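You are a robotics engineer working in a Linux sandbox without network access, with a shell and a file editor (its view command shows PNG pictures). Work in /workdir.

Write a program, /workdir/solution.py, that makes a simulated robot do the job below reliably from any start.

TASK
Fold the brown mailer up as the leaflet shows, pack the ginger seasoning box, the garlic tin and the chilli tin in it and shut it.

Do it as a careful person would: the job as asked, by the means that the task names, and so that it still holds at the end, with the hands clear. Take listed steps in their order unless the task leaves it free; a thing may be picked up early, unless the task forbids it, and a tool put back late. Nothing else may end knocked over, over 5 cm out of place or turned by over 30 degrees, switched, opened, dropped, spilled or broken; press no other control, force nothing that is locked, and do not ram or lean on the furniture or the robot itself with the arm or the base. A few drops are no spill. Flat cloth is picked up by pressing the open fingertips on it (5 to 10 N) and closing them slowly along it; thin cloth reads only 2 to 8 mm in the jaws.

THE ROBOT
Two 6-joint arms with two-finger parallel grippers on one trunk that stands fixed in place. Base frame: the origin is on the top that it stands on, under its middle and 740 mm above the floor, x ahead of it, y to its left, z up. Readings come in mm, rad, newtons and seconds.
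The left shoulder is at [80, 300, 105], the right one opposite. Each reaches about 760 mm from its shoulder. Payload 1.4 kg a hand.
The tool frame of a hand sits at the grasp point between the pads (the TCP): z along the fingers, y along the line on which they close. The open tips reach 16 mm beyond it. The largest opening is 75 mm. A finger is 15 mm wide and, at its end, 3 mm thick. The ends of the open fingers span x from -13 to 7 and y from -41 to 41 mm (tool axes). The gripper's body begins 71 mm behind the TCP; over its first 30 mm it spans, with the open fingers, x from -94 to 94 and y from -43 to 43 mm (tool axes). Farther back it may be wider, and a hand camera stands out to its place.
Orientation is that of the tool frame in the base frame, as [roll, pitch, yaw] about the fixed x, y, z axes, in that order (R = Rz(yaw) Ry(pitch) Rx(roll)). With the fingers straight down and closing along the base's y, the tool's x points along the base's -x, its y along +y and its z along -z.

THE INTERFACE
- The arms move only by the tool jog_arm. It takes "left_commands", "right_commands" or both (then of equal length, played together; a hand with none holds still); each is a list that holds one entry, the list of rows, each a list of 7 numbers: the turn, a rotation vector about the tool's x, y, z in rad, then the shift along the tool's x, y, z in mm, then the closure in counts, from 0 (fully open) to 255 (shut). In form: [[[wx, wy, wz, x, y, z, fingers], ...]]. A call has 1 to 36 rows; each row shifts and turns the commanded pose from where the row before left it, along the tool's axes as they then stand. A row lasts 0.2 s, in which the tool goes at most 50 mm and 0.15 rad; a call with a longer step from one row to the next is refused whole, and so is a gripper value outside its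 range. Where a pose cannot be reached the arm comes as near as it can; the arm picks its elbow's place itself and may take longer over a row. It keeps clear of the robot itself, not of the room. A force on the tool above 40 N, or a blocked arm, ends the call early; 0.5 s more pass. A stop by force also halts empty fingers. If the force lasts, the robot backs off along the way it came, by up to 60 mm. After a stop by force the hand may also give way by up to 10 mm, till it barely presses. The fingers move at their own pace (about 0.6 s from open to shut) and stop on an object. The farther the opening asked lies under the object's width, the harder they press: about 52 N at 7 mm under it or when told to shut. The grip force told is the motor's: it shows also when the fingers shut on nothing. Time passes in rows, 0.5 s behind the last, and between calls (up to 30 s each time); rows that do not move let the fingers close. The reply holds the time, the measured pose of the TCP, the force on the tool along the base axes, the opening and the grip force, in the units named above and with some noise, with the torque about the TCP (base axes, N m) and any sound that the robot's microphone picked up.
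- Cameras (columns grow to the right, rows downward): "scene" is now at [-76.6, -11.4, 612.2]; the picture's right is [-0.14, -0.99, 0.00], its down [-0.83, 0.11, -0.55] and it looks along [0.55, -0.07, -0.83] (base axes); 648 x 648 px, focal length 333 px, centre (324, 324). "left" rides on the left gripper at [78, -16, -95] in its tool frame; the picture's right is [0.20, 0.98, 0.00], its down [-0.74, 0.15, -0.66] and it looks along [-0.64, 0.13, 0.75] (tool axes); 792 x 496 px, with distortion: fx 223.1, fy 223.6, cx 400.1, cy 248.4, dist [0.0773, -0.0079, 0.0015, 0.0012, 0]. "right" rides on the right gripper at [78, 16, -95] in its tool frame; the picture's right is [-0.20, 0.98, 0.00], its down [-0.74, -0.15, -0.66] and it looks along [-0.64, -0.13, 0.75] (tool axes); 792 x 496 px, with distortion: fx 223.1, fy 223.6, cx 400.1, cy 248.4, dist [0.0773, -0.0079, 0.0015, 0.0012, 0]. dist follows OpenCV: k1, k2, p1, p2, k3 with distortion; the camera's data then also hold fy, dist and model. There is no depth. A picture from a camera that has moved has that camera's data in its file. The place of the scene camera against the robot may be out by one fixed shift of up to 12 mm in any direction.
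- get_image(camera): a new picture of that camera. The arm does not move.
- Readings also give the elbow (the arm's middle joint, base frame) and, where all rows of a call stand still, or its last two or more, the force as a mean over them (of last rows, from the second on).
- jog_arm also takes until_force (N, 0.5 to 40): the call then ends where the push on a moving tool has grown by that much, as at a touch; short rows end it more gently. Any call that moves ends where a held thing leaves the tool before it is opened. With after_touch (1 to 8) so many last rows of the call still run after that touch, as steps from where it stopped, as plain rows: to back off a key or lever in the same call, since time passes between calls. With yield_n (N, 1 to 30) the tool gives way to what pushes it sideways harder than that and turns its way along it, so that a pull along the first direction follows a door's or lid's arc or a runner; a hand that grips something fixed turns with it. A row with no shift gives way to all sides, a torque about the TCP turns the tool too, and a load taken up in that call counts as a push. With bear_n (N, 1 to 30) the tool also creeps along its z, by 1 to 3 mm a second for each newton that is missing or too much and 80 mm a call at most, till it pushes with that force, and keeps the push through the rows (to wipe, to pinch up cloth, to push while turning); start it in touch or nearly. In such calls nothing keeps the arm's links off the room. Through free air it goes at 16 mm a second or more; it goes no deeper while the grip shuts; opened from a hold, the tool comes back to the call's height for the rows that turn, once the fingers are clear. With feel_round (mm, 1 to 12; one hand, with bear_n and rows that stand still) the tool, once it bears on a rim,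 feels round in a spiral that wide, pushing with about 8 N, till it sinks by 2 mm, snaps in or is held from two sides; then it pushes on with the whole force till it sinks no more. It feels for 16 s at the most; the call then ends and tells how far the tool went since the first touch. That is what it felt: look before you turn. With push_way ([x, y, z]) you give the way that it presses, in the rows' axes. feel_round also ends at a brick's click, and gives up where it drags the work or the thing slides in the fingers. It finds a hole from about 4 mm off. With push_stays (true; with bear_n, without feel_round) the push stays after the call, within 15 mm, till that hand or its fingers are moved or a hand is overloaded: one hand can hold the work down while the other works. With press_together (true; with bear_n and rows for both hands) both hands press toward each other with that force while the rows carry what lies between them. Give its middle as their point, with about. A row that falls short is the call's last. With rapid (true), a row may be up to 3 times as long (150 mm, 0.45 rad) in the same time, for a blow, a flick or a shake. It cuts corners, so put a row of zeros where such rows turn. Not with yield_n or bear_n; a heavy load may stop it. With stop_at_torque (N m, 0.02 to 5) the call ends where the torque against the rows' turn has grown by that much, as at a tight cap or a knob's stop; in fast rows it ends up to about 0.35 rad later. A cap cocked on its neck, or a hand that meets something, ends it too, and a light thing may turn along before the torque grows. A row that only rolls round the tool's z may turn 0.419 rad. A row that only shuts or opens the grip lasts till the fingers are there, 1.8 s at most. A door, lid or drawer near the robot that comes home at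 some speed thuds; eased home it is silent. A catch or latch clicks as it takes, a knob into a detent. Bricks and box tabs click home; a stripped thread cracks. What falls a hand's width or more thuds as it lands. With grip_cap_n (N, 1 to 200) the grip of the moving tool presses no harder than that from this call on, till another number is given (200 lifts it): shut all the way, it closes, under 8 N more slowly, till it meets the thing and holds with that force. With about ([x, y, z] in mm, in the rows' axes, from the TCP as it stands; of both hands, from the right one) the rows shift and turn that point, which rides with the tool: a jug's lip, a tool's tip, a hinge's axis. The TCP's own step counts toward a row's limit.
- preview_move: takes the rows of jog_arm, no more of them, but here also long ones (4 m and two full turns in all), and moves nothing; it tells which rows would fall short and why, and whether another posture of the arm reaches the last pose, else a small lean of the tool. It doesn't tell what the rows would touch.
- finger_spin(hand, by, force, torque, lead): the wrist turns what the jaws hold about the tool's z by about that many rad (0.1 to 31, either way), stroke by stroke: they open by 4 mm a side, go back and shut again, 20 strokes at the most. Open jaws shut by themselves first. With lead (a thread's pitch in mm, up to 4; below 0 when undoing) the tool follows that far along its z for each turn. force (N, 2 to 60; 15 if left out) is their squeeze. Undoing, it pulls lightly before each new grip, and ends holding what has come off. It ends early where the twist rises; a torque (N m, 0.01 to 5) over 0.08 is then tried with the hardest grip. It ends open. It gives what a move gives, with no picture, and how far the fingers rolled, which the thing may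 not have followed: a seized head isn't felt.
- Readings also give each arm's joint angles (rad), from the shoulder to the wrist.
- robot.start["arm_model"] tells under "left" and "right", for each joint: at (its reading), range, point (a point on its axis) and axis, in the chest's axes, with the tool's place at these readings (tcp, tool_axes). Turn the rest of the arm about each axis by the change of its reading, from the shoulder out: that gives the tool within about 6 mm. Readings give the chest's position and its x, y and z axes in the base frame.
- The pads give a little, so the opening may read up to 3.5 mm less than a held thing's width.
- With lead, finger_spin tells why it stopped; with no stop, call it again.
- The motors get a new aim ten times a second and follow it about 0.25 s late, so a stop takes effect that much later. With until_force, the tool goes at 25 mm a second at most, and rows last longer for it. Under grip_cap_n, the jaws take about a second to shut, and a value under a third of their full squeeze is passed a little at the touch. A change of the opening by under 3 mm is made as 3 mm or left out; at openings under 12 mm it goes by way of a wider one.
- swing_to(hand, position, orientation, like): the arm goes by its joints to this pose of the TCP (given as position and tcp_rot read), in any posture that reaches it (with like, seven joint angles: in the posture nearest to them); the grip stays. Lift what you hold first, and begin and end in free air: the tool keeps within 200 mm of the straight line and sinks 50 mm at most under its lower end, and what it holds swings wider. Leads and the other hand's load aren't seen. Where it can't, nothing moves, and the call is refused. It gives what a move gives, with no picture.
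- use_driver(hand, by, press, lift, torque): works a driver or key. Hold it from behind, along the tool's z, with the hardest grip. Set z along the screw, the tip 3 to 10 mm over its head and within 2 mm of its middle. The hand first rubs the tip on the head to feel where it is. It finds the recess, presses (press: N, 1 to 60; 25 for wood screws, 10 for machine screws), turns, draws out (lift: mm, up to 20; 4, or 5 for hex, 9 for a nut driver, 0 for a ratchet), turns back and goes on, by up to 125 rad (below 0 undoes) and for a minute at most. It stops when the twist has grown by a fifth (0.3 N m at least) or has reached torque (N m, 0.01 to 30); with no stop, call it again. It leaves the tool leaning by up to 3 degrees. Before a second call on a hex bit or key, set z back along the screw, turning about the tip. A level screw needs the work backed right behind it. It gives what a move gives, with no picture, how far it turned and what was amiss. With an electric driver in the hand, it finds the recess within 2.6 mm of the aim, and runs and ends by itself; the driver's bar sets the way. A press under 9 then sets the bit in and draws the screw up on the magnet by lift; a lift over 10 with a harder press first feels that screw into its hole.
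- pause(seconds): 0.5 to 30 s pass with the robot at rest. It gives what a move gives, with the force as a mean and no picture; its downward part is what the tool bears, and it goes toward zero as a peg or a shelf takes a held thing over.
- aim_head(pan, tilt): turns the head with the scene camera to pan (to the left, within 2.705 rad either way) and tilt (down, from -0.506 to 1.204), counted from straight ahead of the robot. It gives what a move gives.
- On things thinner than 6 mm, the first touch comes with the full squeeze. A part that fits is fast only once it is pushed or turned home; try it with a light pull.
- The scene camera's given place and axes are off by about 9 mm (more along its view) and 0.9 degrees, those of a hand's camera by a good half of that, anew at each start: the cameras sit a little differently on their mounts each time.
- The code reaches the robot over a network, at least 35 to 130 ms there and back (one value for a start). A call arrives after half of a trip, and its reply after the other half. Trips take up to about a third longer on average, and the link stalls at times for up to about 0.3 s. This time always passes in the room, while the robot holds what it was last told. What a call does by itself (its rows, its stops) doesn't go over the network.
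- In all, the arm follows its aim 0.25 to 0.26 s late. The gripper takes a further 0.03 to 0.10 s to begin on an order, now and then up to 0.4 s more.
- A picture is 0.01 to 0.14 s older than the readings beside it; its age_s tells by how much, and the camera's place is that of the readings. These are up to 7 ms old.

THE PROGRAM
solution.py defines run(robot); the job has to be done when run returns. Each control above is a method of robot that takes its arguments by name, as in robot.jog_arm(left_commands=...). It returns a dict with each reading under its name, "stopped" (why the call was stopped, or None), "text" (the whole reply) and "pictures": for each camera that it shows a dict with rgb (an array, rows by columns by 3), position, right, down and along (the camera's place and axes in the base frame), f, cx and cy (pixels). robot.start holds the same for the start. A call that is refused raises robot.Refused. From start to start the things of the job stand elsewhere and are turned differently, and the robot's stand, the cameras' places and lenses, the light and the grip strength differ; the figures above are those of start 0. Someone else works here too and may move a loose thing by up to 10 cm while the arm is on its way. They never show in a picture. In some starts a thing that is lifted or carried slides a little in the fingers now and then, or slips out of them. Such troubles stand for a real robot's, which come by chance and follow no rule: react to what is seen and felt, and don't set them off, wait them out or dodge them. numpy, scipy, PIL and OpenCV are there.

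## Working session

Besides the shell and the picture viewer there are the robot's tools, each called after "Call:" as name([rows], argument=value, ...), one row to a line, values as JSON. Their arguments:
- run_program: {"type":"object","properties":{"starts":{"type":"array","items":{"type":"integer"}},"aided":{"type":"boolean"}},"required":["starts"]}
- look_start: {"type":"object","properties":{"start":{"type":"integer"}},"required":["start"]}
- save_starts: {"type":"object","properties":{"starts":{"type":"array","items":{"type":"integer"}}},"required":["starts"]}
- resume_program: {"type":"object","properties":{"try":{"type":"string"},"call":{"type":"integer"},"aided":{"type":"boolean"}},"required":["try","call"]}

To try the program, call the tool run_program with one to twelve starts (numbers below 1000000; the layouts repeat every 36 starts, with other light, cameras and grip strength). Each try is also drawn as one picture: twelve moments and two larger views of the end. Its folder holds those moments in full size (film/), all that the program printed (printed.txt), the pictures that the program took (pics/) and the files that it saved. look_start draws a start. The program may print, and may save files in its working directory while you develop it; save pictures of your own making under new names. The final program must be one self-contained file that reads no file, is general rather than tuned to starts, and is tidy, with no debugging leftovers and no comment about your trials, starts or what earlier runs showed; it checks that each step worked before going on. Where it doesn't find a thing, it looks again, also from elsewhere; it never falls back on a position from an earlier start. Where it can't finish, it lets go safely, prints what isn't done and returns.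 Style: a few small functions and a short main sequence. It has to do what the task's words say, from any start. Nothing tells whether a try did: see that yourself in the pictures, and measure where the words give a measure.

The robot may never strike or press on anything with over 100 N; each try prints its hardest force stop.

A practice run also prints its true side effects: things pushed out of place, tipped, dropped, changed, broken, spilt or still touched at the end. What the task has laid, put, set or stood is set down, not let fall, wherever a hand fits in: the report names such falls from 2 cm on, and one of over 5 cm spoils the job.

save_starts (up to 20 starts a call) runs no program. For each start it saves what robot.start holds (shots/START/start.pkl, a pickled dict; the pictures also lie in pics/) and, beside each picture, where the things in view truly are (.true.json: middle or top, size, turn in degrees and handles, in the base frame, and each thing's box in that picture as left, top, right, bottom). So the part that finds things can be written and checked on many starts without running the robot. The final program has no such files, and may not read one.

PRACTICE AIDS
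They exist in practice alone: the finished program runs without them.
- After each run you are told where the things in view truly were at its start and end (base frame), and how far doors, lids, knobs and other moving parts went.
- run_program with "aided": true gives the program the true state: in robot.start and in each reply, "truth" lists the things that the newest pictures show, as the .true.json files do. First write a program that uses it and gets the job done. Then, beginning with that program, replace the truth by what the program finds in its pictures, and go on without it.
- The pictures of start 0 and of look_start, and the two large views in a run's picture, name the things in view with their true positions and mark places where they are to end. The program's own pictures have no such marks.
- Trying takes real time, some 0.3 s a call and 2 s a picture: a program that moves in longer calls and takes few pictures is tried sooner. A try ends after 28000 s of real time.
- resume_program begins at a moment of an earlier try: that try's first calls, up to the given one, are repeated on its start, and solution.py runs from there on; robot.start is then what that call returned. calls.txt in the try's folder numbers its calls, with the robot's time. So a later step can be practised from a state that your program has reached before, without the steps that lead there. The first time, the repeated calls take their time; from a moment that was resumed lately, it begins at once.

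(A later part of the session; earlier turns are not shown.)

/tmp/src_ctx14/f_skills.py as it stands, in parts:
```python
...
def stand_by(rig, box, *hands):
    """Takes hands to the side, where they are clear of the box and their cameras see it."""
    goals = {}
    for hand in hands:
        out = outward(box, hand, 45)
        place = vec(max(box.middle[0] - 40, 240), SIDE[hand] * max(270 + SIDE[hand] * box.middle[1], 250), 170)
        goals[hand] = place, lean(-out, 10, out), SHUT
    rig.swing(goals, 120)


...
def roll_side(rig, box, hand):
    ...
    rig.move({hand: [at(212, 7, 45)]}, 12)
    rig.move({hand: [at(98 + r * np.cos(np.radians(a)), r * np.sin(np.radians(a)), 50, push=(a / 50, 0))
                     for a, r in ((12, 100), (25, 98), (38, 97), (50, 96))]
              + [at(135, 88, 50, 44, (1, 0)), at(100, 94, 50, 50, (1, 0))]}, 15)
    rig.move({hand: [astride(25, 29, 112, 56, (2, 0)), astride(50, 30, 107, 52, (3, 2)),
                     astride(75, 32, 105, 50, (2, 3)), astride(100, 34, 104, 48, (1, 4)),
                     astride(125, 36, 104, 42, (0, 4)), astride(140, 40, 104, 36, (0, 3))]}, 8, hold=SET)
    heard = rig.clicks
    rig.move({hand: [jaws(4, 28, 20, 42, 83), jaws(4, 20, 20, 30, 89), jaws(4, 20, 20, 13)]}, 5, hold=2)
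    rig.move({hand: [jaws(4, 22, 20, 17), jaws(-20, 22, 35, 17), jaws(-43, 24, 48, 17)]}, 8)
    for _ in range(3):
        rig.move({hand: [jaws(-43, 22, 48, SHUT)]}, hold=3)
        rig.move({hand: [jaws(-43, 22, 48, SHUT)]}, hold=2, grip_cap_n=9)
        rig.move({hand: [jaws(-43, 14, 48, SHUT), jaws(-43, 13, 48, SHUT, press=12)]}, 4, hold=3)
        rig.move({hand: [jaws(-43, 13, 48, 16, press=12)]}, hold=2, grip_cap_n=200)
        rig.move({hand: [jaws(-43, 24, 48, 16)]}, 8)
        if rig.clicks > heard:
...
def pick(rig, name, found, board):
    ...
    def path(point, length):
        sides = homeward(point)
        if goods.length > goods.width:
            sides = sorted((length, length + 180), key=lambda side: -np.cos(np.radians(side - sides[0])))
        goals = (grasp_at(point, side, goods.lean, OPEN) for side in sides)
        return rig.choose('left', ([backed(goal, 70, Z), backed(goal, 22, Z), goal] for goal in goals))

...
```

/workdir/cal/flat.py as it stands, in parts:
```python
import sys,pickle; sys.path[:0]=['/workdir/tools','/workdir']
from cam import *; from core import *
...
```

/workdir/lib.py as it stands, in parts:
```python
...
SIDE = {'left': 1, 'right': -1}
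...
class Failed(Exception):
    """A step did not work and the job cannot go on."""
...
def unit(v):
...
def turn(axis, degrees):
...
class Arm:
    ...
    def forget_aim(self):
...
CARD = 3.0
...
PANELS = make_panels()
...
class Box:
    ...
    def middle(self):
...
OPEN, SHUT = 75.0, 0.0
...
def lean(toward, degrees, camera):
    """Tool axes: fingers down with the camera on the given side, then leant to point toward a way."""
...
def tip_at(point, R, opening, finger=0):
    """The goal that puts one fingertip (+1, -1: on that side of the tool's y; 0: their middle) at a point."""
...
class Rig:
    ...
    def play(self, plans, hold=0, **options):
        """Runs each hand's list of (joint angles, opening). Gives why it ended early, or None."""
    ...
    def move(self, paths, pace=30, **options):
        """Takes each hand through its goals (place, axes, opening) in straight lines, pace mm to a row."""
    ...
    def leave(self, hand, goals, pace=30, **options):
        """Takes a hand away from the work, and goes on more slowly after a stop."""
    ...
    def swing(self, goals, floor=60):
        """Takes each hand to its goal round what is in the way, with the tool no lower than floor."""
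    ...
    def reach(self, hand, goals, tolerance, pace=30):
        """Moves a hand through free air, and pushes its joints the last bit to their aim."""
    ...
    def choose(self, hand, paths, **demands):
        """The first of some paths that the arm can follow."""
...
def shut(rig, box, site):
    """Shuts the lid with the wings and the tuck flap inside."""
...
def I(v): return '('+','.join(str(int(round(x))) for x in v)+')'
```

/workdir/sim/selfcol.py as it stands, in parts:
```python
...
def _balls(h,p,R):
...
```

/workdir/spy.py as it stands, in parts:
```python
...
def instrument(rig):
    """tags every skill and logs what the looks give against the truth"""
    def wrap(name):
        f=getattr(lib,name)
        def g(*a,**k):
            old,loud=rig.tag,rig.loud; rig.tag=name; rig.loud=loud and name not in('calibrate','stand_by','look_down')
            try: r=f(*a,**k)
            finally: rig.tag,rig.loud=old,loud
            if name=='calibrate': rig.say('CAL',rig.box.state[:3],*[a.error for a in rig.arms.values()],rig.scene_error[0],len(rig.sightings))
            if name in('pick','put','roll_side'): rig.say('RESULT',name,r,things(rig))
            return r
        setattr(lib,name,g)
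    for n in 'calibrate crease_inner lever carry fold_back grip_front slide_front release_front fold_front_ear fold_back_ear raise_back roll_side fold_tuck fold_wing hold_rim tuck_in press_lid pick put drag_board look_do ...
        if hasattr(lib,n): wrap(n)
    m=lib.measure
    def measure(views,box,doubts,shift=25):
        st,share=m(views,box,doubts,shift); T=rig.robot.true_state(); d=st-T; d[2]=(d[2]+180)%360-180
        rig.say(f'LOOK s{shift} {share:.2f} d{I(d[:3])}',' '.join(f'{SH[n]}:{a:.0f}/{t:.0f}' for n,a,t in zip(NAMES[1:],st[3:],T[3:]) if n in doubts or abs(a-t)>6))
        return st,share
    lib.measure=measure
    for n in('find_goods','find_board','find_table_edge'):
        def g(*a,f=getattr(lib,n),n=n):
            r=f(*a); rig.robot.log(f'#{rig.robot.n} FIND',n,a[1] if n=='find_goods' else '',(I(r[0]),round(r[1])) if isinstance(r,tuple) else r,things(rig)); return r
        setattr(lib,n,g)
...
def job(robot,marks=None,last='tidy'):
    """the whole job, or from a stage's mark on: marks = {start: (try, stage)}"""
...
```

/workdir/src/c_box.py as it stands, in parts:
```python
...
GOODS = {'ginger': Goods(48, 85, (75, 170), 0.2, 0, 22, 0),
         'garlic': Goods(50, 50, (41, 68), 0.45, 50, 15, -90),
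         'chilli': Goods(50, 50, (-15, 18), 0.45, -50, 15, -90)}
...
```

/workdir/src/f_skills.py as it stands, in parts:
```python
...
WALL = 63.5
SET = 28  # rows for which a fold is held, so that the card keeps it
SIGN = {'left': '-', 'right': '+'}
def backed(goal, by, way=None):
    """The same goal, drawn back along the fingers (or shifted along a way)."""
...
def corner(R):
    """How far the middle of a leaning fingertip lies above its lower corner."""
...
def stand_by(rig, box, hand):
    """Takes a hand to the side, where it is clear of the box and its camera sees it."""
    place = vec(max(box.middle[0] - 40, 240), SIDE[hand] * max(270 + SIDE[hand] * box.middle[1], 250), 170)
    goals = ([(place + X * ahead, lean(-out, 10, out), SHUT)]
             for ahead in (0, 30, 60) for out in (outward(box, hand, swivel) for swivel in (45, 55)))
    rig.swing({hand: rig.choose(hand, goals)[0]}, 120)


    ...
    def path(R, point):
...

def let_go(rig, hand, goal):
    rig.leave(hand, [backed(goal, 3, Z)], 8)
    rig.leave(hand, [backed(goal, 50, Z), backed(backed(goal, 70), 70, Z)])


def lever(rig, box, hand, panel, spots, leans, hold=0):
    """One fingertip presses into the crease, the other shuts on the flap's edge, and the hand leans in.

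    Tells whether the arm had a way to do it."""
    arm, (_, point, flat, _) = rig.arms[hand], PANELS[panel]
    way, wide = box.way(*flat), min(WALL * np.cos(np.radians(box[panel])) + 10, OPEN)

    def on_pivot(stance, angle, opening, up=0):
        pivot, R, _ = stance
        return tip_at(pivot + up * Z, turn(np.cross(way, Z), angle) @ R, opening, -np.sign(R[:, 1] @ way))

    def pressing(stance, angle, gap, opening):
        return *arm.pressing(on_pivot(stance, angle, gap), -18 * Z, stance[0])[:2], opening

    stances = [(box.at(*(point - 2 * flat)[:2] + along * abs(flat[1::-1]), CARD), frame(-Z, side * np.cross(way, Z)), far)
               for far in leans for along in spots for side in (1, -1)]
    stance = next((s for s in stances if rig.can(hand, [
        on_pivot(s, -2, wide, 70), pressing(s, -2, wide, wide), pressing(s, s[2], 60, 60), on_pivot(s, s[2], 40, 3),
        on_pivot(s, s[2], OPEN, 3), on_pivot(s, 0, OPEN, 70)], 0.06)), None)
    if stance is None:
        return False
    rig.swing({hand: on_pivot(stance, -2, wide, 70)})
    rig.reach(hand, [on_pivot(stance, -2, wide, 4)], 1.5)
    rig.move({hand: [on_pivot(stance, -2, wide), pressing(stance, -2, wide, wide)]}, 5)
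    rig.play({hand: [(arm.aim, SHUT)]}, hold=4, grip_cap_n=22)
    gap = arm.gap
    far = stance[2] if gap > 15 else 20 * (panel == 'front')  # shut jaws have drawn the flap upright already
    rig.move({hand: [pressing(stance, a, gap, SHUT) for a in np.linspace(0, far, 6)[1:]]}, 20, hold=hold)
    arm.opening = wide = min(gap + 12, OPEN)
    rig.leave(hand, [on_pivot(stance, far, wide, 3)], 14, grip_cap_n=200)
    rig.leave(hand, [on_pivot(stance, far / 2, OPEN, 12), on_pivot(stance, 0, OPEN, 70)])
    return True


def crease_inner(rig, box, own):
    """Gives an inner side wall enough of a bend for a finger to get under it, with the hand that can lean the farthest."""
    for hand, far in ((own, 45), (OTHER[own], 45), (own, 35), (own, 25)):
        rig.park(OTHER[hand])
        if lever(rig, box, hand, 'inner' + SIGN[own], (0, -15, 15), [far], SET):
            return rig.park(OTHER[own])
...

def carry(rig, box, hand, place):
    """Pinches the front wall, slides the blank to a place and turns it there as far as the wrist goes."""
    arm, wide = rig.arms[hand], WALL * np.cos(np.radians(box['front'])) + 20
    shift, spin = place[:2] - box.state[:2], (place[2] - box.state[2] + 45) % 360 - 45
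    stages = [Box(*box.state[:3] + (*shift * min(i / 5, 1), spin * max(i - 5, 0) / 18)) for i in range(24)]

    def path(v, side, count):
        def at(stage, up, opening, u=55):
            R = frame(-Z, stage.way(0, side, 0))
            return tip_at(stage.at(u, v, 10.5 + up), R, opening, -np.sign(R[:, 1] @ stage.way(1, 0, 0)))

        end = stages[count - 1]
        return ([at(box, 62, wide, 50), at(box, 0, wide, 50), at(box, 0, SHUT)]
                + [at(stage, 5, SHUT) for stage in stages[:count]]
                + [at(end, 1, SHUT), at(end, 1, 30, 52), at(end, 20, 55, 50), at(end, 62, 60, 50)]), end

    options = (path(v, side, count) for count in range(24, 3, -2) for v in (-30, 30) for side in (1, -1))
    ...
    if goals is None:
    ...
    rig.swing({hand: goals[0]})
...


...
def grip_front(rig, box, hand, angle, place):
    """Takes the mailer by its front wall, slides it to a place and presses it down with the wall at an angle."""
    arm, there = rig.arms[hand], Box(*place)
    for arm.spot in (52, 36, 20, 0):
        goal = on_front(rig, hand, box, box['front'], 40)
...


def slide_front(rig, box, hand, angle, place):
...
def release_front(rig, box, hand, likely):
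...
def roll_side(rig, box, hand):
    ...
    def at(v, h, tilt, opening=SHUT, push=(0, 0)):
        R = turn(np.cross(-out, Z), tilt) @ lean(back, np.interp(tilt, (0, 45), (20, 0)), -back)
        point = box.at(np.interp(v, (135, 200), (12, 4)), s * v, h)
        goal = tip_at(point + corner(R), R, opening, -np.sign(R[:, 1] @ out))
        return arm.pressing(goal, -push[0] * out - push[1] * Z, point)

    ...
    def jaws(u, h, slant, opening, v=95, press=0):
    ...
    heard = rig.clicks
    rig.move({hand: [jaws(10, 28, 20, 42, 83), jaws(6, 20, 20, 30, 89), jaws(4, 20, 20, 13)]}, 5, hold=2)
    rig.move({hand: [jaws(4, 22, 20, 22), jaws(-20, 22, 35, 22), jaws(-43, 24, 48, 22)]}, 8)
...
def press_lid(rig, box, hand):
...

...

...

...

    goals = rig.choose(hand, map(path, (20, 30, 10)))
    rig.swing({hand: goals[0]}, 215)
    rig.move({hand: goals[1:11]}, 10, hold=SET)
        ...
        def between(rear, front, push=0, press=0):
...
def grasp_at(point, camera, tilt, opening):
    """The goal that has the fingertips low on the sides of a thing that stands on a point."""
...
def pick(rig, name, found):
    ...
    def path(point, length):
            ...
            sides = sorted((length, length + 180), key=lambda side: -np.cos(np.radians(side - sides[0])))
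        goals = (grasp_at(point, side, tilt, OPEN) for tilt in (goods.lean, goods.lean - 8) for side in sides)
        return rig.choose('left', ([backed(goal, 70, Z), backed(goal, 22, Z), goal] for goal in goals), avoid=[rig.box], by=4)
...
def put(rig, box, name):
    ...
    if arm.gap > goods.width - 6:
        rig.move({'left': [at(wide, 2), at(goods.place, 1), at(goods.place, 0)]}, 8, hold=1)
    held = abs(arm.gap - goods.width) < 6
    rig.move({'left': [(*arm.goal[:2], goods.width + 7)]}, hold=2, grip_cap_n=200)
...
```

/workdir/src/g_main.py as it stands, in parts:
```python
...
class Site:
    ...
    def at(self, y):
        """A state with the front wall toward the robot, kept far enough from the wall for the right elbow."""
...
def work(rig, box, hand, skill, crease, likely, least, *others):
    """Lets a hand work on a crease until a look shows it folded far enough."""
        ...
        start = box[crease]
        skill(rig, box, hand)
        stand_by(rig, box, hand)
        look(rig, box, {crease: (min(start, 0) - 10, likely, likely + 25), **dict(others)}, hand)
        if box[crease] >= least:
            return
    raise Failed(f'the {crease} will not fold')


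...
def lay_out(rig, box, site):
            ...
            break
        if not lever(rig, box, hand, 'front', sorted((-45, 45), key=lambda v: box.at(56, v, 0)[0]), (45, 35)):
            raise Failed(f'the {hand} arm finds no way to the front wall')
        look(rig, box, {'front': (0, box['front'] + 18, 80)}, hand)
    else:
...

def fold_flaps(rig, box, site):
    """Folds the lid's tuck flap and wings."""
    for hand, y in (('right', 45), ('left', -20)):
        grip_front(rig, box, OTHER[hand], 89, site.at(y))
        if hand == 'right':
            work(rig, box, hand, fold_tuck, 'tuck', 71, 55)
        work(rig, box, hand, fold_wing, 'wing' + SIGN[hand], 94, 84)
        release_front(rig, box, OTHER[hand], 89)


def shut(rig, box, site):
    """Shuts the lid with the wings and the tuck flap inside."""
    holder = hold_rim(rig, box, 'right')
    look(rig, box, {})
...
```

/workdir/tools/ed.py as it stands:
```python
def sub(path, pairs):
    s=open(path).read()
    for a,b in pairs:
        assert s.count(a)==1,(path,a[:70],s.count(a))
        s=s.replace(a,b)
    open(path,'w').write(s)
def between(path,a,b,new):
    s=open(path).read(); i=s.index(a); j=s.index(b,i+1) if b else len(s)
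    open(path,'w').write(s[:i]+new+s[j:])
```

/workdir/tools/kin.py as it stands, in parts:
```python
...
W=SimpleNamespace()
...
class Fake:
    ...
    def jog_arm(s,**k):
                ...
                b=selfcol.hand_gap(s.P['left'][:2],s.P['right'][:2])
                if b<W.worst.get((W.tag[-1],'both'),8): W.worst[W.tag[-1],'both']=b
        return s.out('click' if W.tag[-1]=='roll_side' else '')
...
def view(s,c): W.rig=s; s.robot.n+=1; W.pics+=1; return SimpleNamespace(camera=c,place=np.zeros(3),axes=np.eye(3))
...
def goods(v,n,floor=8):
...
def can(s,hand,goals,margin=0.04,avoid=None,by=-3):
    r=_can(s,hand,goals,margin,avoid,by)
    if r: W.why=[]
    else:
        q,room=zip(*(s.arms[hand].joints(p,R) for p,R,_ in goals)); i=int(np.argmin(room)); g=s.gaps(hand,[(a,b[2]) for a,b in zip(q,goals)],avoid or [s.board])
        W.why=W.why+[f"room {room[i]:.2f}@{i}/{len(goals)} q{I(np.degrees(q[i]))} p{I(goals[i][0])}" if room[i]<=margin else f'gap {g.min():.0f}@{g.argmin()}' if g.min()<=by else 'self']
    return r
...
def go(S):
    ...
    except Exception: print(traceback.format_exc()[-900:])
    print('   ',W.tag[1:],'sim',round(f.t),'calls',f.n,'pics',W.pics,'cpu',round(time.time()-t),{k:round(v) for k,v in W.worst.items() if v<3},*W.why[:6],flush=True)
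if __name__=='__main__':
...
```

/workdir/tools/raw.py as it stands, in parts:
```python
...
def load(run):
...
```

```bash
cd /workdir && python3 - <<'E'
import sys; sys.path.insert(0,'/workdir/tools')
from ed import *
between('src/g_main.py','def fold_flaps','def shut','''def fold_flaps(rig, box, site):
    """Folds the lid's tuck flap and wings."""
    grip_front(rig, box, 'left', 89, site.at(45))
    work(rig, box, 'right', fold_tuck, 'tuck', 71, 55)
    work(rig, box, 'right', fold_wing, 'wing+', 94, 84)
    release_front(rig, box, 'left', 89)
    grip_front(rig, box, 'right', 89, (site.x, -20, 180))
    work(rig, box, 'left', fold_wing, 'wing-', 94, 84)
    slide_front(rig, box, 'right', 89, (site.x - 8, 30, 180))
    release_front(rig, box, 'right', 89)


''')
sub('src/f_skills.py',[("(52, 36, 20, 0)","(52, 36, 20, 0, -20)"),
('''    goals = ([(place + X * ahead, lean(-out, 10, out), SHUT)]
             for ahead in (0, 30, 60) for out in (outward(box, hand, swivel) for swivel in (45, 55)))
''','''    out = outward(box, hand, 45)
    goals = ([(place + X * ahead, lean(-out, tilt, out), SHUT)] for tilt in (10, 25) for ahead in (0, 40))
'''),
("""    goals = rig.choose(hand, map(path, (20, 30, 10)))
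    rig.swing({hand: goals[0]}, 215)""","""    goals = rig.choose(hand, map(path, (20, 30, 40)))
    rig.swing({hand: goals[0]}, 215)"""),
("""    goals = rig.choose(hand, map(path, (20, 30, 10)))
    rig.swing({hand: goals[0]}, 180)""","""    goals = rig.choose(hand, map(path, (20, 30, 40)))
    rig.swing({hand: goals[0]}, 180)""")])
E
python3 tools/build.py; (python3 tools/kin.py $(seq 0 2 35) > /tmp/k1 2>&1 &  python3 tools/kin.py $(seq 1 2 35) > /tmp/k2 2>&1; wait); cat /tmp/k1 /tmp/k2 | paste - - | sed -E 's/The mailer is folded.*shut.\s+\(\)/ok/; s/calls.*cpu [0-9]+//' | cut -c1-330
```

```text
0 ok sim 875  {}
2 ok sim 818  {}
4 ok sim 821  {('roll_side', 'both'): 0}
6 ok sim 874  {}
8 Not done: no arm finds a way to the left side flap	    ('raise_walls', 'crease_inner') sim 230  {} room -0.30@0/6 q(45,-4,116,69,96,-135) p(277,137,88) room -0.26@3/6 q(51,52,65,103,123,61) p(278,103,31) room -0.34@0/6 q(42,-1,114,69,95,-137) p(292,137,88) room -0.29@3/6 q(50,55,61,105,124,60) p(293,103,31) room -0.26@0/6 q(47
10 ok sim 819  {}
12 ok sim 815  {}
14 Not done: no arm finds a way to the left side flap	    ('raise_walls', 'crease_inner') sim 227  {} room -0.45@0/6 q(38,0,113,75,90,-144) p(275,136,88) room -0.43@3/6 q(47,57,58,113,119,54) p(276,102,31) room -0.49@0/6 q(36,3,111,76,89,-146) p(290,137,88) room -0.47@3/6 q(45,60,52,115,120,53) p(291,102,31) room -0.42@0/6 q(40,
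16 Not done: the right arm finds no way to reach the place	    ('roll_sides', 'release_front', 'stand_by') sim 506  {} room -0.03@0/1 q(-24,-9,101,90,78,-66) p(240,-395,170) room -0.01@0/1 q(-21,-1,94,88,78,-63) p(280,-395,170) room -0.02@0/1 q(-35,-11,104,89,62,-77) p(240,-395,170) room 0.04@0/1 q(-30,-4,98,86,63,-71) p(280,-39
18 Not done: the left arm finds no way to reach the place	    ('fold_flaps', 'fold_wing') sim 740  {} room -0.03@0/12 q(-3,27,89,90,20,-101) p(375,173,113) room 0.00@0/12 q(-1,26,86,88,26,-95) p(375,172,115) room 0.01@0/12 q(3,25,83,88,34,-90) p(375,171,117) room -0.11@0/12 q(-5,30,90,94,14,-110) p(374,173,112)
20 ok sim 812  {}
22 ok sim 829  {}
24 ok sim 888  {}
26 ok sim 819  {}
28 ok sim 819  {}
30 ok sim 862  {}
32 ok sim 890  {('roll_side', 'both'): 2}
34 ok sim 822  {('roll_side', 'both'): 1}
1 ok sim 876  {}
3 ok sim 818  {}
5 ok sim 822  {}
7 ok sim 827  {}
9 ok sim 820  {}
11 ok sim 823  {}
13 ok sim 825  {}
15 ok sim 813  {}
17 ok sim 875  {}
19 ok sim 821  {}
21 ok sim 797  {}
23 ok sim 817  {}
25 ok sim 823  {}
27 ok sim 868  {}
29 ok sim 888  {}
31 ok sim 834  {}
33 ok sim 823  {('roll_side', 'both'): 2}
35 ok sim 823  {}
```

```bash
cd /workdir && sed -i 's/\*W.why\[:6\]/*W.why[:int(os.environ.get("N",4))]/' tools/kin.py && N=24 python3 tools/kin.py 8 | sed 's/room/\nroom/g' | awk 'NR>2' | paste - - | cut -c1-170; cat sim/selfcol.py | head -50
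```

```text
room -0.30@0/6 q(45,-4,116,69,96,-135) p(277,137,88) 	room -0.26@3/6 q(51,52,65,103,123,61) p(278,103,31) 
room -0.34@0/6 q(42,-1,114,69,95,-137) p(292,137,88) 	room -0.29@3/6 q(50,55,61,105,124,60) p(293,103,31) 
room -0.26@0/6 q(47,-6,118,69,96,-133) p(262,137,88) 	room -0.24@3/6 q(53,50,70,102,122,62) p(263,103,31) 
room -0.31@0/6 q(68,65,13,106,92,-114) p(277,137,88) 	room -0.81@0/6 q(59,67,13,104,92,58) p(277,137,88) 
room -0.31@0/6 q(66,65,13,105,92,-115) p(292,137,88) 	room -0.95@0/6 q(58,67,13,104,92,56) p(292,137,88) 
room -0.19@0/6 q(70,58,27,99,92,-112) p(262,137,88) 	room -0.67@0/6 q(60,66,13,104,92,59) p(262,137,88) 
room -0.30@0/6 q(45,-4,116,69,96,-135) p(277,137,88) 	room -0.06@3/6 q(49,43,76,91,119,55) p(278,107,31) 
room -0.34@0/6 q(42,-1,114,69,95,-137) p(292,137,88) 	room -0.08@3/6 q(48,45,72,92,120,53) p(293,107,31) 
room -0.26@0/6 q(47,-6,118,69,96,-133) p(262,137,88) 	room -0.04@3/6 q(51,41,80,90,118,57) p(263,107,31) 
room -0.30@0/6 q(45,-4,116,69,96,-135) p(277,137,88) gap -5@1 	room -0.34@0/6 q(42,-1,114,69,95,-137) p(292,137,88) gap -4@1 
room -0.26@0/6 q(47,-6,118,69,96,-133) p(262,137,88) gap -4@1	
"""fitted self-collision model (offline stand-in for preview_move)"""
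import sys,pickle; sys.path.insert(0,'/workdir')
from lib import *
_x=pickle.load(open('/workdir/cal/selfc.pkl','rb')); _H=_x[:32].reshape(8,4); _y=_x[32:36]
def _balls(h,p,R):
    q=ik(h,p,R)[0]; M=np.diag([1,SIDE[h],1]); J=np.array(fk(h,q)[2])@M; p=p@M; R=M@R@M
    link=unit(J[3]-J[2]); up=np.cross(link,unit(np.cross(Z,J[2]-J[0])))
    return np.r_[p+_H[:,:3]@R.T,[J[2],J[3]+up*_y[1],J[1]*.33+J[2]*.67,J[1]*.67+J[2]*.33,J[1]]],np.r_[_H[:,3],_y[0],_y[2],_y[3],_y[3],_y[3]],J
def _seg(C,a,b):
    d=b-a; t=np.clip((C-a)@d/(d@d),0,1); return np.linalg.norm(C-a-t[:,None]*d,axis=-1)
def body_gap(h,p,R):
    C,r,J=_balls(h,p,R); bx,bh,br,m0,mh,m1,mr,ur,fx,fr=_x[36:]
    return min((_seg(C[:10],vec(bx,300,-50),vec(bx,300,bh))-r[:10]-br).min(),(_seg(C,vec(m0,0,mh),vec(m1,0,400))-r-mr).min(),(_seg(C[:8],J[0],J[1])-r[:8]-ur).min(),(np.linalg.norm(C-vec(fx,0,0),axis=-1)-r-fr).min())
def hand_gap(L,Rr):
    A,r,_=_balls('left',*L); B,_,_=_balls('right',*Rr); B=B*(1,-1,1)
    return (np.linalg.norm(A[:,None]-B,axis=-1)-r[:,None]-r).min()
def preview(P,k,margin=5):
    P={h:tuple(P[h][:2]) for h in HANDS}; bad=[]
    for h in HANDS:
        rows=k.get(h+'_commands',[[]])[0]; assert len(rows)<=36,len(rows)
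        for i,row in enumerate(rows):
            p,R=P[h]; P[h]=(p+R@row[3:6],R@rot(row[:3]))
            if body_gap(h,*P[h])<margin or hand_gap(P['left'],P['right'])<margin: bad.append(str(i+1))
    return dict(text='hand would fall short: row '+', '.join(bad)+' (row' if bad else 'every row')
```

```bash
cd /workdir && python3 - <<'E'
import sys; sys.path.insert(0,'/workdir/tools')
from ed import *
between('src/f_skills.py','def lever','def carry','''def lever(rig, box, hand, panel, spots, leans, hold=0):
    """One fingertip presses into the crease, the other shuts on the flap's edge, and the hand leans in.

    Each spot is a place along the crease, and how far the fingers point away from the robot there."""
    arm, (_, point, flat, _) = rig.arms[hand], PANELS[panel]
    way, wide = box.way(*flat), min(WALL * np.cos(np.radians(box[panel])) + 10, OPEN)

    def on_pivot(stance, angle, opening, up=0):
        pivot, R, _ = stance
        return tip_at(pivot + corner(R) + up * Z, turn(np.cross(way, Z), angle) @ R, opening, -np.sign(R[:, 1] @ way))

    def pressing(stance, angle, gap, opening):
        return *arm.pressing(on_pivot(stance, angle, gap), -18 * Z, stance[0])[:2], opening

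    stances = [(box.at(*(point - 2 * flat)[:2] + along * abs(flat[1::-1]), CARD), lean(X, slant, side * np.cross(way, Z)), far)
               for far in leans for along, slant in spots for side in (1, -1)]
    stance = next((s for s in stances if rig.can(hand, [
        on_pivot(s, -2, wide, 70), pressing(s, -2, wide, wide), pressing(s, s[2], 60, 60), on_pivot(s, s[2], 40, 3),
        on_pivot(s, s[2], OPEN, 3), on_pivot(s, 0, OPEN, 70)], 0.06, by=-10)), None)
    if stance is None:
        raise Failed(f'the {hand} arm finds no way to the {panel} flap')
    rig.swing({hand: on_pivot(stance, -2, wide, 70)})
    rig.reach(hand, [on_pivot(stance, -2, wide, 4)], 1.5)
    rig.move({hand: [on_pivot(stance, -2, wide), pressing(stance, -2, wide, wide)]}, 5)
    rig.play({hand: [(arm.aim, SHUT)]}, hold=4, grip_cap_n=22)
    gap = arm.gap
    far = stance[2] if gap > 15 else 20 * (panel == 'front')  # shut jaws have drawn the flap upright already
    rig.move({hand: [pressing(stance, a, gap, SHUT) for a in np.linspace(0, far, 6)[1:]]}, 20, hold=hold)
    arm.opening = wide = min(gap + 12, OPEN)
    rig.leave(hand, [on_pivot(stance, far, wide, 3)], 14, grip_cap_n=200)
    rig.leave(hand, [on_pivot(stance, far / 2, OPEN, 12), on_pivot(stance, 0, OPEN, 70)])


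def crease_inner(rig, box, hand):
    """Gives an inner side wall enough of a bend for a finger to get under it."""
    lever(rig, box, hand, 'inner' + SIGN[hand], ((0, 0), (15, 0), (20, 12), (22, 20)), (45, 35, 25), SET)


''')
sub('src/g_main.py',[('''        if not lever(rig, box, hand, 'front', sorted((-45, 45), key=lambda v: box.at(56, v, 0)[0]), (45, 35)):
            raise Failed(f'the {hand} arm finds no way to the front wall')
''','''        lever(rig, box, hand, 'front', sorted(((-45, 0), (45, 0)), key=lambda spot: box.at(56, spot[0], 0)[0]), (45, 35))
'''),("(site.x, -20, 180)","(site.x - 5, -35, 180)")])
sub('src/f_skills.py',[("SIDE[hand] * max(270 + SIDE[hand] * box.middle[1], 250), 170)","SIDE[hand] * np.clip(270 + SIDE[hand] * box.middle[1], 250, 360), 170)")])
sub('tools/kin.py',[("    if r: W.why=[]\n","    if r: W.why=[]\n    if r and W.tag[-2:]==('crease_inner','lever'): print(hand[0],round(np.degrees(np.arcsin(abs(goals[2][1][1,2])))),round(np.degrees(np.arcsin(goals[0][1][0,2]))),end='; ')\n    if r: pass\n"),
("W.worst[W.tag[-1],'both']=b","W.worst[W.tag[-1],'both']=b; W.at=I(s.P['left'][0])+I(s.P['right'][0])"),("*W.why[:int","W.at if min(W.worst.values(),default=9)<3 else '',*W.why[:int"),("    W.why=[]\n","    W.why=[]; W.at=''\n")])
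E
python3 tools/build.py; (python3 tools/kin.py 8 14 16 18 4 > /tmp/k1 2>&1 &  python3 tools/kin.py 23 7 33 32 0 > /tmp/k2 2>&1; wait); cat /tmp/k1 /tmp/k2 | paste - - | sed -E 's/The mailer is folded.*shut.\s+\(\)/ok/; s/calls.*cpu [0-9]+//' | cut -c1-330
```

```text
8 l 29 12; r 38 0; ok sim 882  {} 
14 l 28 20; r 37 12; Not done: the left arm cannot reach [285. -88. 103.]	    ('pack', 'put') sim 626  {} 
16 l 35 20; r 38 0; ok sim 861  {} 
18 l 29 12; r 38 0; ok sim 860  {} 
4 l 37 12; r 37 12; ok sim 814  {('roll_side', 'both'): 0} (265,56,62)(223,-87,44)
23 l 37 12; r 36 12; ok sim 809  {} 
7 l 37 12; r 36 20; ok sim 819  {} 
33 l 37 12; r 37 0; ok sim 817  {('roll_side', 'both'): 2} (226,65,40)(259,-83,61)
32 l 37 20; r 38 0; ok sim 891  {('roll_side', 'both'): 2} (264,-52,63)(222,-196,45)
0 l 29 12; r 38 0; ok sim 866  {} 
```

```bash
cd /workdir && python3 - <<'E'
import sys; sys.path.insert(0,'/workdir/tools')
from ed import *
sub('src/f_skills.py',[('''lean(back, np.interp(tilt, (0, 45), (20, 0)), -back)
        point = box.at(np.interp(v, (135, 200), (12, 4)), s * v, h)
''','''lean(back, np.interp(v, (80, 135, 195), (20, 16, 0)), -back)
        point = box.at(4, s * v, h)
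'''),("jaws(10, 28, 20, 42, 83), jaws(6, 20, 20, 30, 89)","jaws(4, 28, 20, 42, 83), jaws(4, 20, 20, 30, 89)"),
("grasp_at(point, side, tilt, OPEN) for tilt in (goods.lean, goods.lean - 8) for side in sides)","grasp_at(point, side, goods.lean, OPEN) for side in sides)")])
sub('src/c_box.py',[("0.45, 50, 15","0.45, 50, 22")])
sub('tools/kin.py',[("    if r and W.tag[-2:]==('crease_inner','lever'): print(hand[0],round(np.degrees(np.arcsin(abs(goals[2][1][1,2])))),round(np.degrees(np.arcsin(goals[0][1][0,2]))),end='; ')\n","")])
E
cat > tools/kall.sh <<'E'
#!/bin/bash
# kall.sh FIRST LAST : kinematic dry runs, failures and near misses only
cd /workdir; (python3 tools/kin.py $(seq $1 2 $2) > /tmp/k1 2>&1 &  python3 tools/kin.py $(seq $(($1+1)) 2 $2) > /tmp/k2 2>&1; wait)
cat /tmp/k1 /tmp/k2 | paste - - | sed -E 's/The mailer is folded.*shut.\s+\(\)/ok/; s/sim [0-9]+ calls.*cpu [0-9]+//' | grep -vE '^[0-9]+ ok +\{\} *$' | cut -c1-${W:-330}; echo "ok: $(cat /tmp/k1 /tmp/k2 | grep -c 'is folded')"
E
chmod +x tools/kall.sh; python3 tools/build.py; tools/kall.sh 0 35
```

```text
4 ok  {('roll_side', 'both'): 0} (273,52,61)(223,-87,44)
33 ok  {('roll_side', 'both'): 2} (226,65,40)(267,-84,60)
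ok: 36
```

```bash
cd /workdir && grep -h TEXT runs/048_start*/log.txt | sed -E 's/[0-9.]+/N/g' | cut -c1-150 | sort | uniq -c | sort -rn | head -14; python3 - <<'E'
import sys,pickle; sys.path.insert(0,'/workdir'); sys.path.insert(0,'/workdir/sim')
from lib import *
import selfcol
P=pickle.load(open('/tmp/poses4.pkl','rb')); cur={}; best=(99,)
for tag,h,p,A,g,st in P:
    cur[h]=(p,A)
    if tag and tag[-1]=='roll_side' and len(cur)==2:
        a,r,_=selfcol._balls('left',*cur['left']); b,_,_=selfcol._balls('right',*cur['right']); b=b*(1,-1,1)
        D=np.linalg.norm(a[:,None]-b,axis=-1)-r[:,None]-r
        if D.min()<best[0]: i,j=np.unravel_index(D.argmin(),D.shape); best=(D.min(),i,j,a[i],r[i],b[j],r[j])
print(best, selfcol._H.round())
E
```

```text
     16    TEXT ['the right forearm leant on something, up to N N', 'hardest press of base, trunk or arm so far: N N']
     16    TEXT ['hardest press of base, trunk or arm so far: N N']
     12    TEXT ['heard: click, click']
      2    TEXT ["left hand would fall short: row N, N (row N: the arm would meet the robot's body; short by N mm and N rad; no clear posture reaches the last
      1    TEXT ['heard: thud, thud, thud, thud']
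(np.float64(0.45876063289997493), np.int64(0), np.int64(1), array([254.36705157, -14.10123431, 102.32558864]), np.float64(3.4428336455004778), array([257.37631655, -15.5609983 , 110.65157581]), np.float64(5.071066920597963)) [[  -1.  -65.  -47.    3.]
 [ -96.   28.  -26.    5.]
 [ -88.  -59.  -62.    7.]
 [ -13.   52.  -62.   19.]
 [  83.  -19. -111.   12.]
 [  22.    7. -108.   -1.]
 [ -39.  -34. -112.   10.]
 [ -48.    3. -160.   36.]]
```

```bash
cd /workdir && grep -h STOP runs/048_start*/log.txt | sed -E 's/^#[0-9]+ ([a-z_]+) .*STOP (.{0,58}).*/\1 \2/; s/[0-9]+/N/g' | sort | uniq -c | sort -rn; cat solution.py; grep -v TEXT runs/048_start56/log.txt | grep -E ' (put|pick) |RESULT p' | cut -c1-150 | head -30
```

```text
      8 fold_back stopped in row N (right hand): the arm was blocked (forear
      2 lever stopped in row N (left hand): the force on the tool passed
      1 put stopped in row N (left hand): the force on the tool passed
import sys; sys.path.insert(0,'/workdir')
from spy import *
@guarded
def closing(robot):
    rig=resume(robot,'/workdir/runs/045_start20/mark_wingright.pkl'); box=rig.box; rig.scene_error=np.zeros(3),np.eye(3); sync(rig,box)
    view=rig.view('scene'); place,axes=view.place,view.axes
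    rig.say(fit([view],box.state,np.zeros(19),(9,0.9),(20,10,6,4,3))[1]); rig.scene_error=view.place-place,view.axes@axes.T
    instrument(rig); stepwise(rig,range(1,60))
    try:
        holder=lib.hold_rim(rig,'right',box); look(rig,box,{}); rig.mark('held')
        lib.press_lid(rig,box,'left'); lib.stand_by(rig,box,'left'); look(rig,box,{'lid':(-10,44,80)},'left'); rig.mark('lowered')
        if box['lid']>25:
            lib.tuck_in(rig,box,'left'); lib.stand_by(rig,box,'left'); look(rig,box,{'lid':(20,88,100),'tuck':(55,90,100)},'left')
        let_go(rig,'right',holder); lib.stand_by(rig,box,'right')
        rig.mark('shut'); rig.robot.pause(seconds=10); look(rig,box,{},'left','right')
    except Failed as why: rig.say('FAILED',why); rig.mark('failed')
def run(robot):
    closing(robot) if START==20 else job(robot)
#345 pick L(286,405,86) e(-3,-1,0) F(0,0,1) g75  | T(283,0,2)181 fr=90 ba?90 li=-13 fe+?90 be+?90 ou+=90 to+=89 in+=91 fe-?90 be-?90 ou-=90 to-=88 in-
#349 pick L(293,403,85) e(0,0,-1) F(-1,1,0) g75  | T(283,0,2)181 fr=90 ba?90 li=-13 fe+?90 be+?90 ou+=90 to+=89 in+=91 fe-?90 be-?90 ou-=90 to-=88 in-
#350 pick L(292,403,37) e(-1,0,-1) F(-1,0,1) g75  | T(283,0,2)181 fr=90 ba?90 li=-13 fe+?90 be+?90 ou+=90 to+=89 in+=91 fe-?90 be-=90 ou-=90 to-=88 in
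#351 pick L(292,403,36) e(-1,0,-1) F(0,1,-1) g75  | T(283,0,2)181 fr=90 ba?90 li=-13 fe+?90 be+?90 ou+=90 to+=89 in+=91 fe-?90 be-=90 ou-=90 to-=88 in
#352 pick L(293,403,37) e(0,0,-1) F(0,0,0) g75  | T(283,0,2)181 fr=90 ba?90 li=-13 fe+?90 be+?90 ou+=90 to+=89 in+=91 fe-?90 be-=90 ou-=90 to-=88 in-?
#353 pick L(293,404,17) e(-1,1,1) F(0,0,0) g75  | T(283,0,2)181 fr=90 ba?90 li=-13 fe+?90 be+?90 ou+=90 to+=89 in+=91 fe-?90 be-=90 ou-=90 to-=88 in-?
#354 pick L(293,405,17) e(-1,1,1) F(-1,0,2) g47  | T(283,0,2)181 fr=90 ba?90 li=-13 fe+?90 be+?90 ou+=90 to+=89 in+=91 fe-?90 be-=90 ou-=90 to-=88 in-
#355 pick L(297,406,46) e(3,2,3) F(0,1,-1) g47  | T(283,0,2)181 fr=90 ba?90 li=-13 fe+?90 be+?90 ou+=90 to+=89 in+=91 fe-?90 be-?90 ou-=90 to-=88 in-?
#355 t=592 RESULT pick True gi(299,405,46)33 ga(248,478,17)33 ch(199,553,17)33 B(248,478,4)33 | T(283,0,2)181 fr=90 ba?90 li=-13 fe+?90 be+?90 ou+=90 
#357 put L(276,172,48) e(0,-2,3) F(0,1,-1) g47  | T(283,0,2)181 fr=90 ba=90 li=-13 fe+?90 be+?90 ou+=90 to+=89 in+?91 fe-?90 be-=90 ou-=90 to-=88 in-=
#358 put L(279,-3,90) e(1,-2,1) F(-1,2,-1) g47  | T(283,0,2)181 fr=90 ba=90 li=-13 fe+?90 be+?90 ou+=90 to+=89 in+=91 fe-?90 be-=90 ou-=90 to-=88 in-=
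#359 put L(278,-1,65) e(0,0,0) F(0,0,0) g47  | T(283,0,2)181 fr=90 ba=90 li=-13 fe+?90 be+?90 ou+=90 to+=89 in+=91 fe-?90 be-=90 ou-=90 to-=88 in-=92 
#360 put L(276,1,14) e(-2,2,3) F(-2,1,11) g47  | T(283,0,2)181 fr=90 ba=90 li=-13 fe+?90 be+?90 ou+=90 to+=89 in+=91 fe-?90 be-=90 ou-=90 to-=88 in-=9
#361 put L(278,-2,12) e(0,-1,1) F(0,1,1) g54  | T(283,0,2)181 fr=90 ba=90 li=-13 fe+?90 be+?90 ou+=90 to+=89 in+=91 fe-?90 be-=90 ou-=90 to-=88 in-=92
#362 put L(281,-5,96) e(2,-3,0) F(0,0,0) g54  | T(283,0,2)181 fr=90 ba=90 li=-13 fe+?90 be+?90 ou+=90 to+=89 in+=91 fe-?90 be-=90 ou-=90 to-=88 in-=92
#362 t=604 RESULT put True gi(281,1,12)0 ga(248,478,17)33 ch(199,553,17)33 B(248,478,4)33 | T(283,0,2)181 fr=90 ba=90 li=-13 fe+?90 be+?90 ou+=90 to+=
#373 pick L(243,482,85) e(0,1,0) F(-1,1,1) g75  | T(283,0,2)181 fr=90 ba=90 li=-13 fe+?90 be+?90 ou+=90 to+=89 in+=91 fe-?90 be-?90 ou-?90 to-=88 in-?
#377 pick L(245,480,86) e(0,1,1) F(2,2,0) g75  | T(283,0,2)181 fr=90 ba=90 li=-13 fe+?90 be+?90 ou+=90 to+=89 in+=91 fe-?90 be-?90 ou-?90 to-=88 in-?9
#378 pick L(243,479,38) e(-1,1,1) F(0,-1,0) g75  | T(283,0,2)181 fr=90 ba=90 li=-13 fe+?90 be+?90 ou+=90 to+=89 in+=91 fe-?90 be-?90 ou-=90 to-=88 in-
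#379 pick L(243,479,36) e(-1,0,-1) F(0,1,0) g75  | T(283,0,2)181 fr=90 ba=90 li=-13 fe+?90 be+?90 ou+=90 to+=89 in+=91 fe-?90 be-?90 ou-=90 to-=88 in-
#380 pick L(243,478,15) e(-1,-1,0) F(0,1,1) g75  | T(283,0,2)181 fr=90 ba=90 li=-13 fe+?90 be+?90 ou+=90 to+=89 in+=91 fe-?90 be-?90 ou-=90 to-=88 in-
#381 pick L(243,478,14) e(-1,0,-1) F(-1,-1,-1) g49  | T(283,0,2)181 fr=90 ba=90 li=-13 fe+?90 be+?90 ou+=90 to+=89 in+=91 fe-?90 be-?90 ou-=90 to-=88 
#382 pick L(245,480,43) e(1,2,0) F(0,0,-2) g49  | T(283,0,2)181 fr=90 ba=90 li=-13 fe+?90 be+?90 ou+=90 to+=89 in+=91 fe-?90 be-?90 ou-=90 to-=88 in-?
#382 t=622 RESULT pick True gi(281,1,12)0 ga(250,480,46)33t1 ch(199,553,17)33 B(248,478,4)33 | T(283,0,2)181 fr=90 ba=90 li=-13 fe+?90 be+?90 ou+=90 t
#384 put L(280,177,43) e(0,-1,-2) F(0,0,1) g49  | T(283,0,2)181 fr=90 ba=90 li=-13 fe+?90 be+?90 ou+=90 to+=89 in+?91 fe-?90 be-=90 ou-=90 to-=88 in-=
#385 put L(283,-51,88) e(-1,-2,0) F(-2,2,-1) g49  | T(283,0,2)181 fr=90 ba=90 li=-13 fe+?90 be+?90 ou+=90 to+=89 in+=91 fe-?90 be-?90 ou-=90 to-=88 in
#386 put L(282,-49,64) e(-2,0,0) F(0,0,0) g49  | T(283,0,2)181 fr=90 ba=90 li=-13 fe+?90 be+?90 ou+=90 to+=89 in+=91 fe-?90 be-=90 ou-=90 to-=88 in-=9
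#387 put L(279,-46,10) e(-4,3,1) F(-1,0,6) g49  | T(283,0,2)181 fr=90 ba=90 li=-13 fe+?90 be+?90 ou+=90 to+=89 in+=91 fe-?90 be-=90 ou-=90 to-=88 in-=
#388 put L(281,-48,7) e(-3,1,-3) F(0,0,0) g57  | T(283,0,2)181 fr=90 ba=90 li=-13 fe+?90 be+?90 ou+=90 to+=89 in+=91 fe-?90 be-=90 ou-=90 to-=88 in-=9
#389 put L(283,-50,91) e(0,-1,-4) F(-1,0,-1) g57  | T(283,0,2)181 fr=90 ba=90 li=-13 fe+?90 be+?90 ou+=90 to+=89 in+=91 fe-?90 be-?90 ou-=90 to-=88 in
```

```bash
cd /workdir && python3 - <<'E'
import sys; sys.path.insert(0,'/workdir/tools')
from ed import *
sub('src/f_skills.py',[('''        rig.move({'left': [at(wide, 2), at(goods.place, 1), at(goods.place, 0)]}, 8, hold=1)
''','''        rig.reach('left', [at(wide, 6), at(goods.place, 5)], 2, 10)
        rig.move({'left': [at(goods.place, 0)]}, 5, hold=1)
'''),
('''def let_go(rig, hand, goal):''','''def withdraw(rig, hand):
    """Lets go of whatever a hand touches, and draws it back along its fingers and up."""
    arm = rig.arms[hand]
    arm.forget_aim()
    p, R, _ = arm.goal
    loose = p, R, min(arm.gap + 20, OPEN)
    for way in (Z - 2 * R[:, 2], -R[:, 2], Z):
        goals = [loose, backed(loose, 70, unit(way))]
        if rig.can(hand, goals[1:], 0, by=-np.inf):
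            rig.move({hand: goals}, 12, grip_cap_n=200)
            return


def let_go(rig, hand, goal):''')])
sub('src/g_main.py',[('''        skill(rig, box, hand)
        stand_by(rig, box, hand)
''','''        try:
            skill(rig, box, hand)
        except Failed as why:
            print(f'Trying the {crease} again:', why)
            withdraw(rig, hand)
        stand_by(rig, box, hand)
''')])
sub('spy.py',[("            if name in('pick','put','roll_side')","            if name=='put': rig.view('left')\n            if name in('pick','put','roll_side')"),("'calibrate crease_inner lever","'calibrate withdraw lever")])
E
cat > solution.py <<'E'
import sys; sys.path.insert(0,'/workdir')
from spy import *
def run(robot):
    job(robot)
E
python3 tools/build.py; python3 tools/kin.py 17
```

```text
17 The mailer is folded, packed and shut.
    () sim 867 calls 607 pics 104 cpu 17 {} 
```

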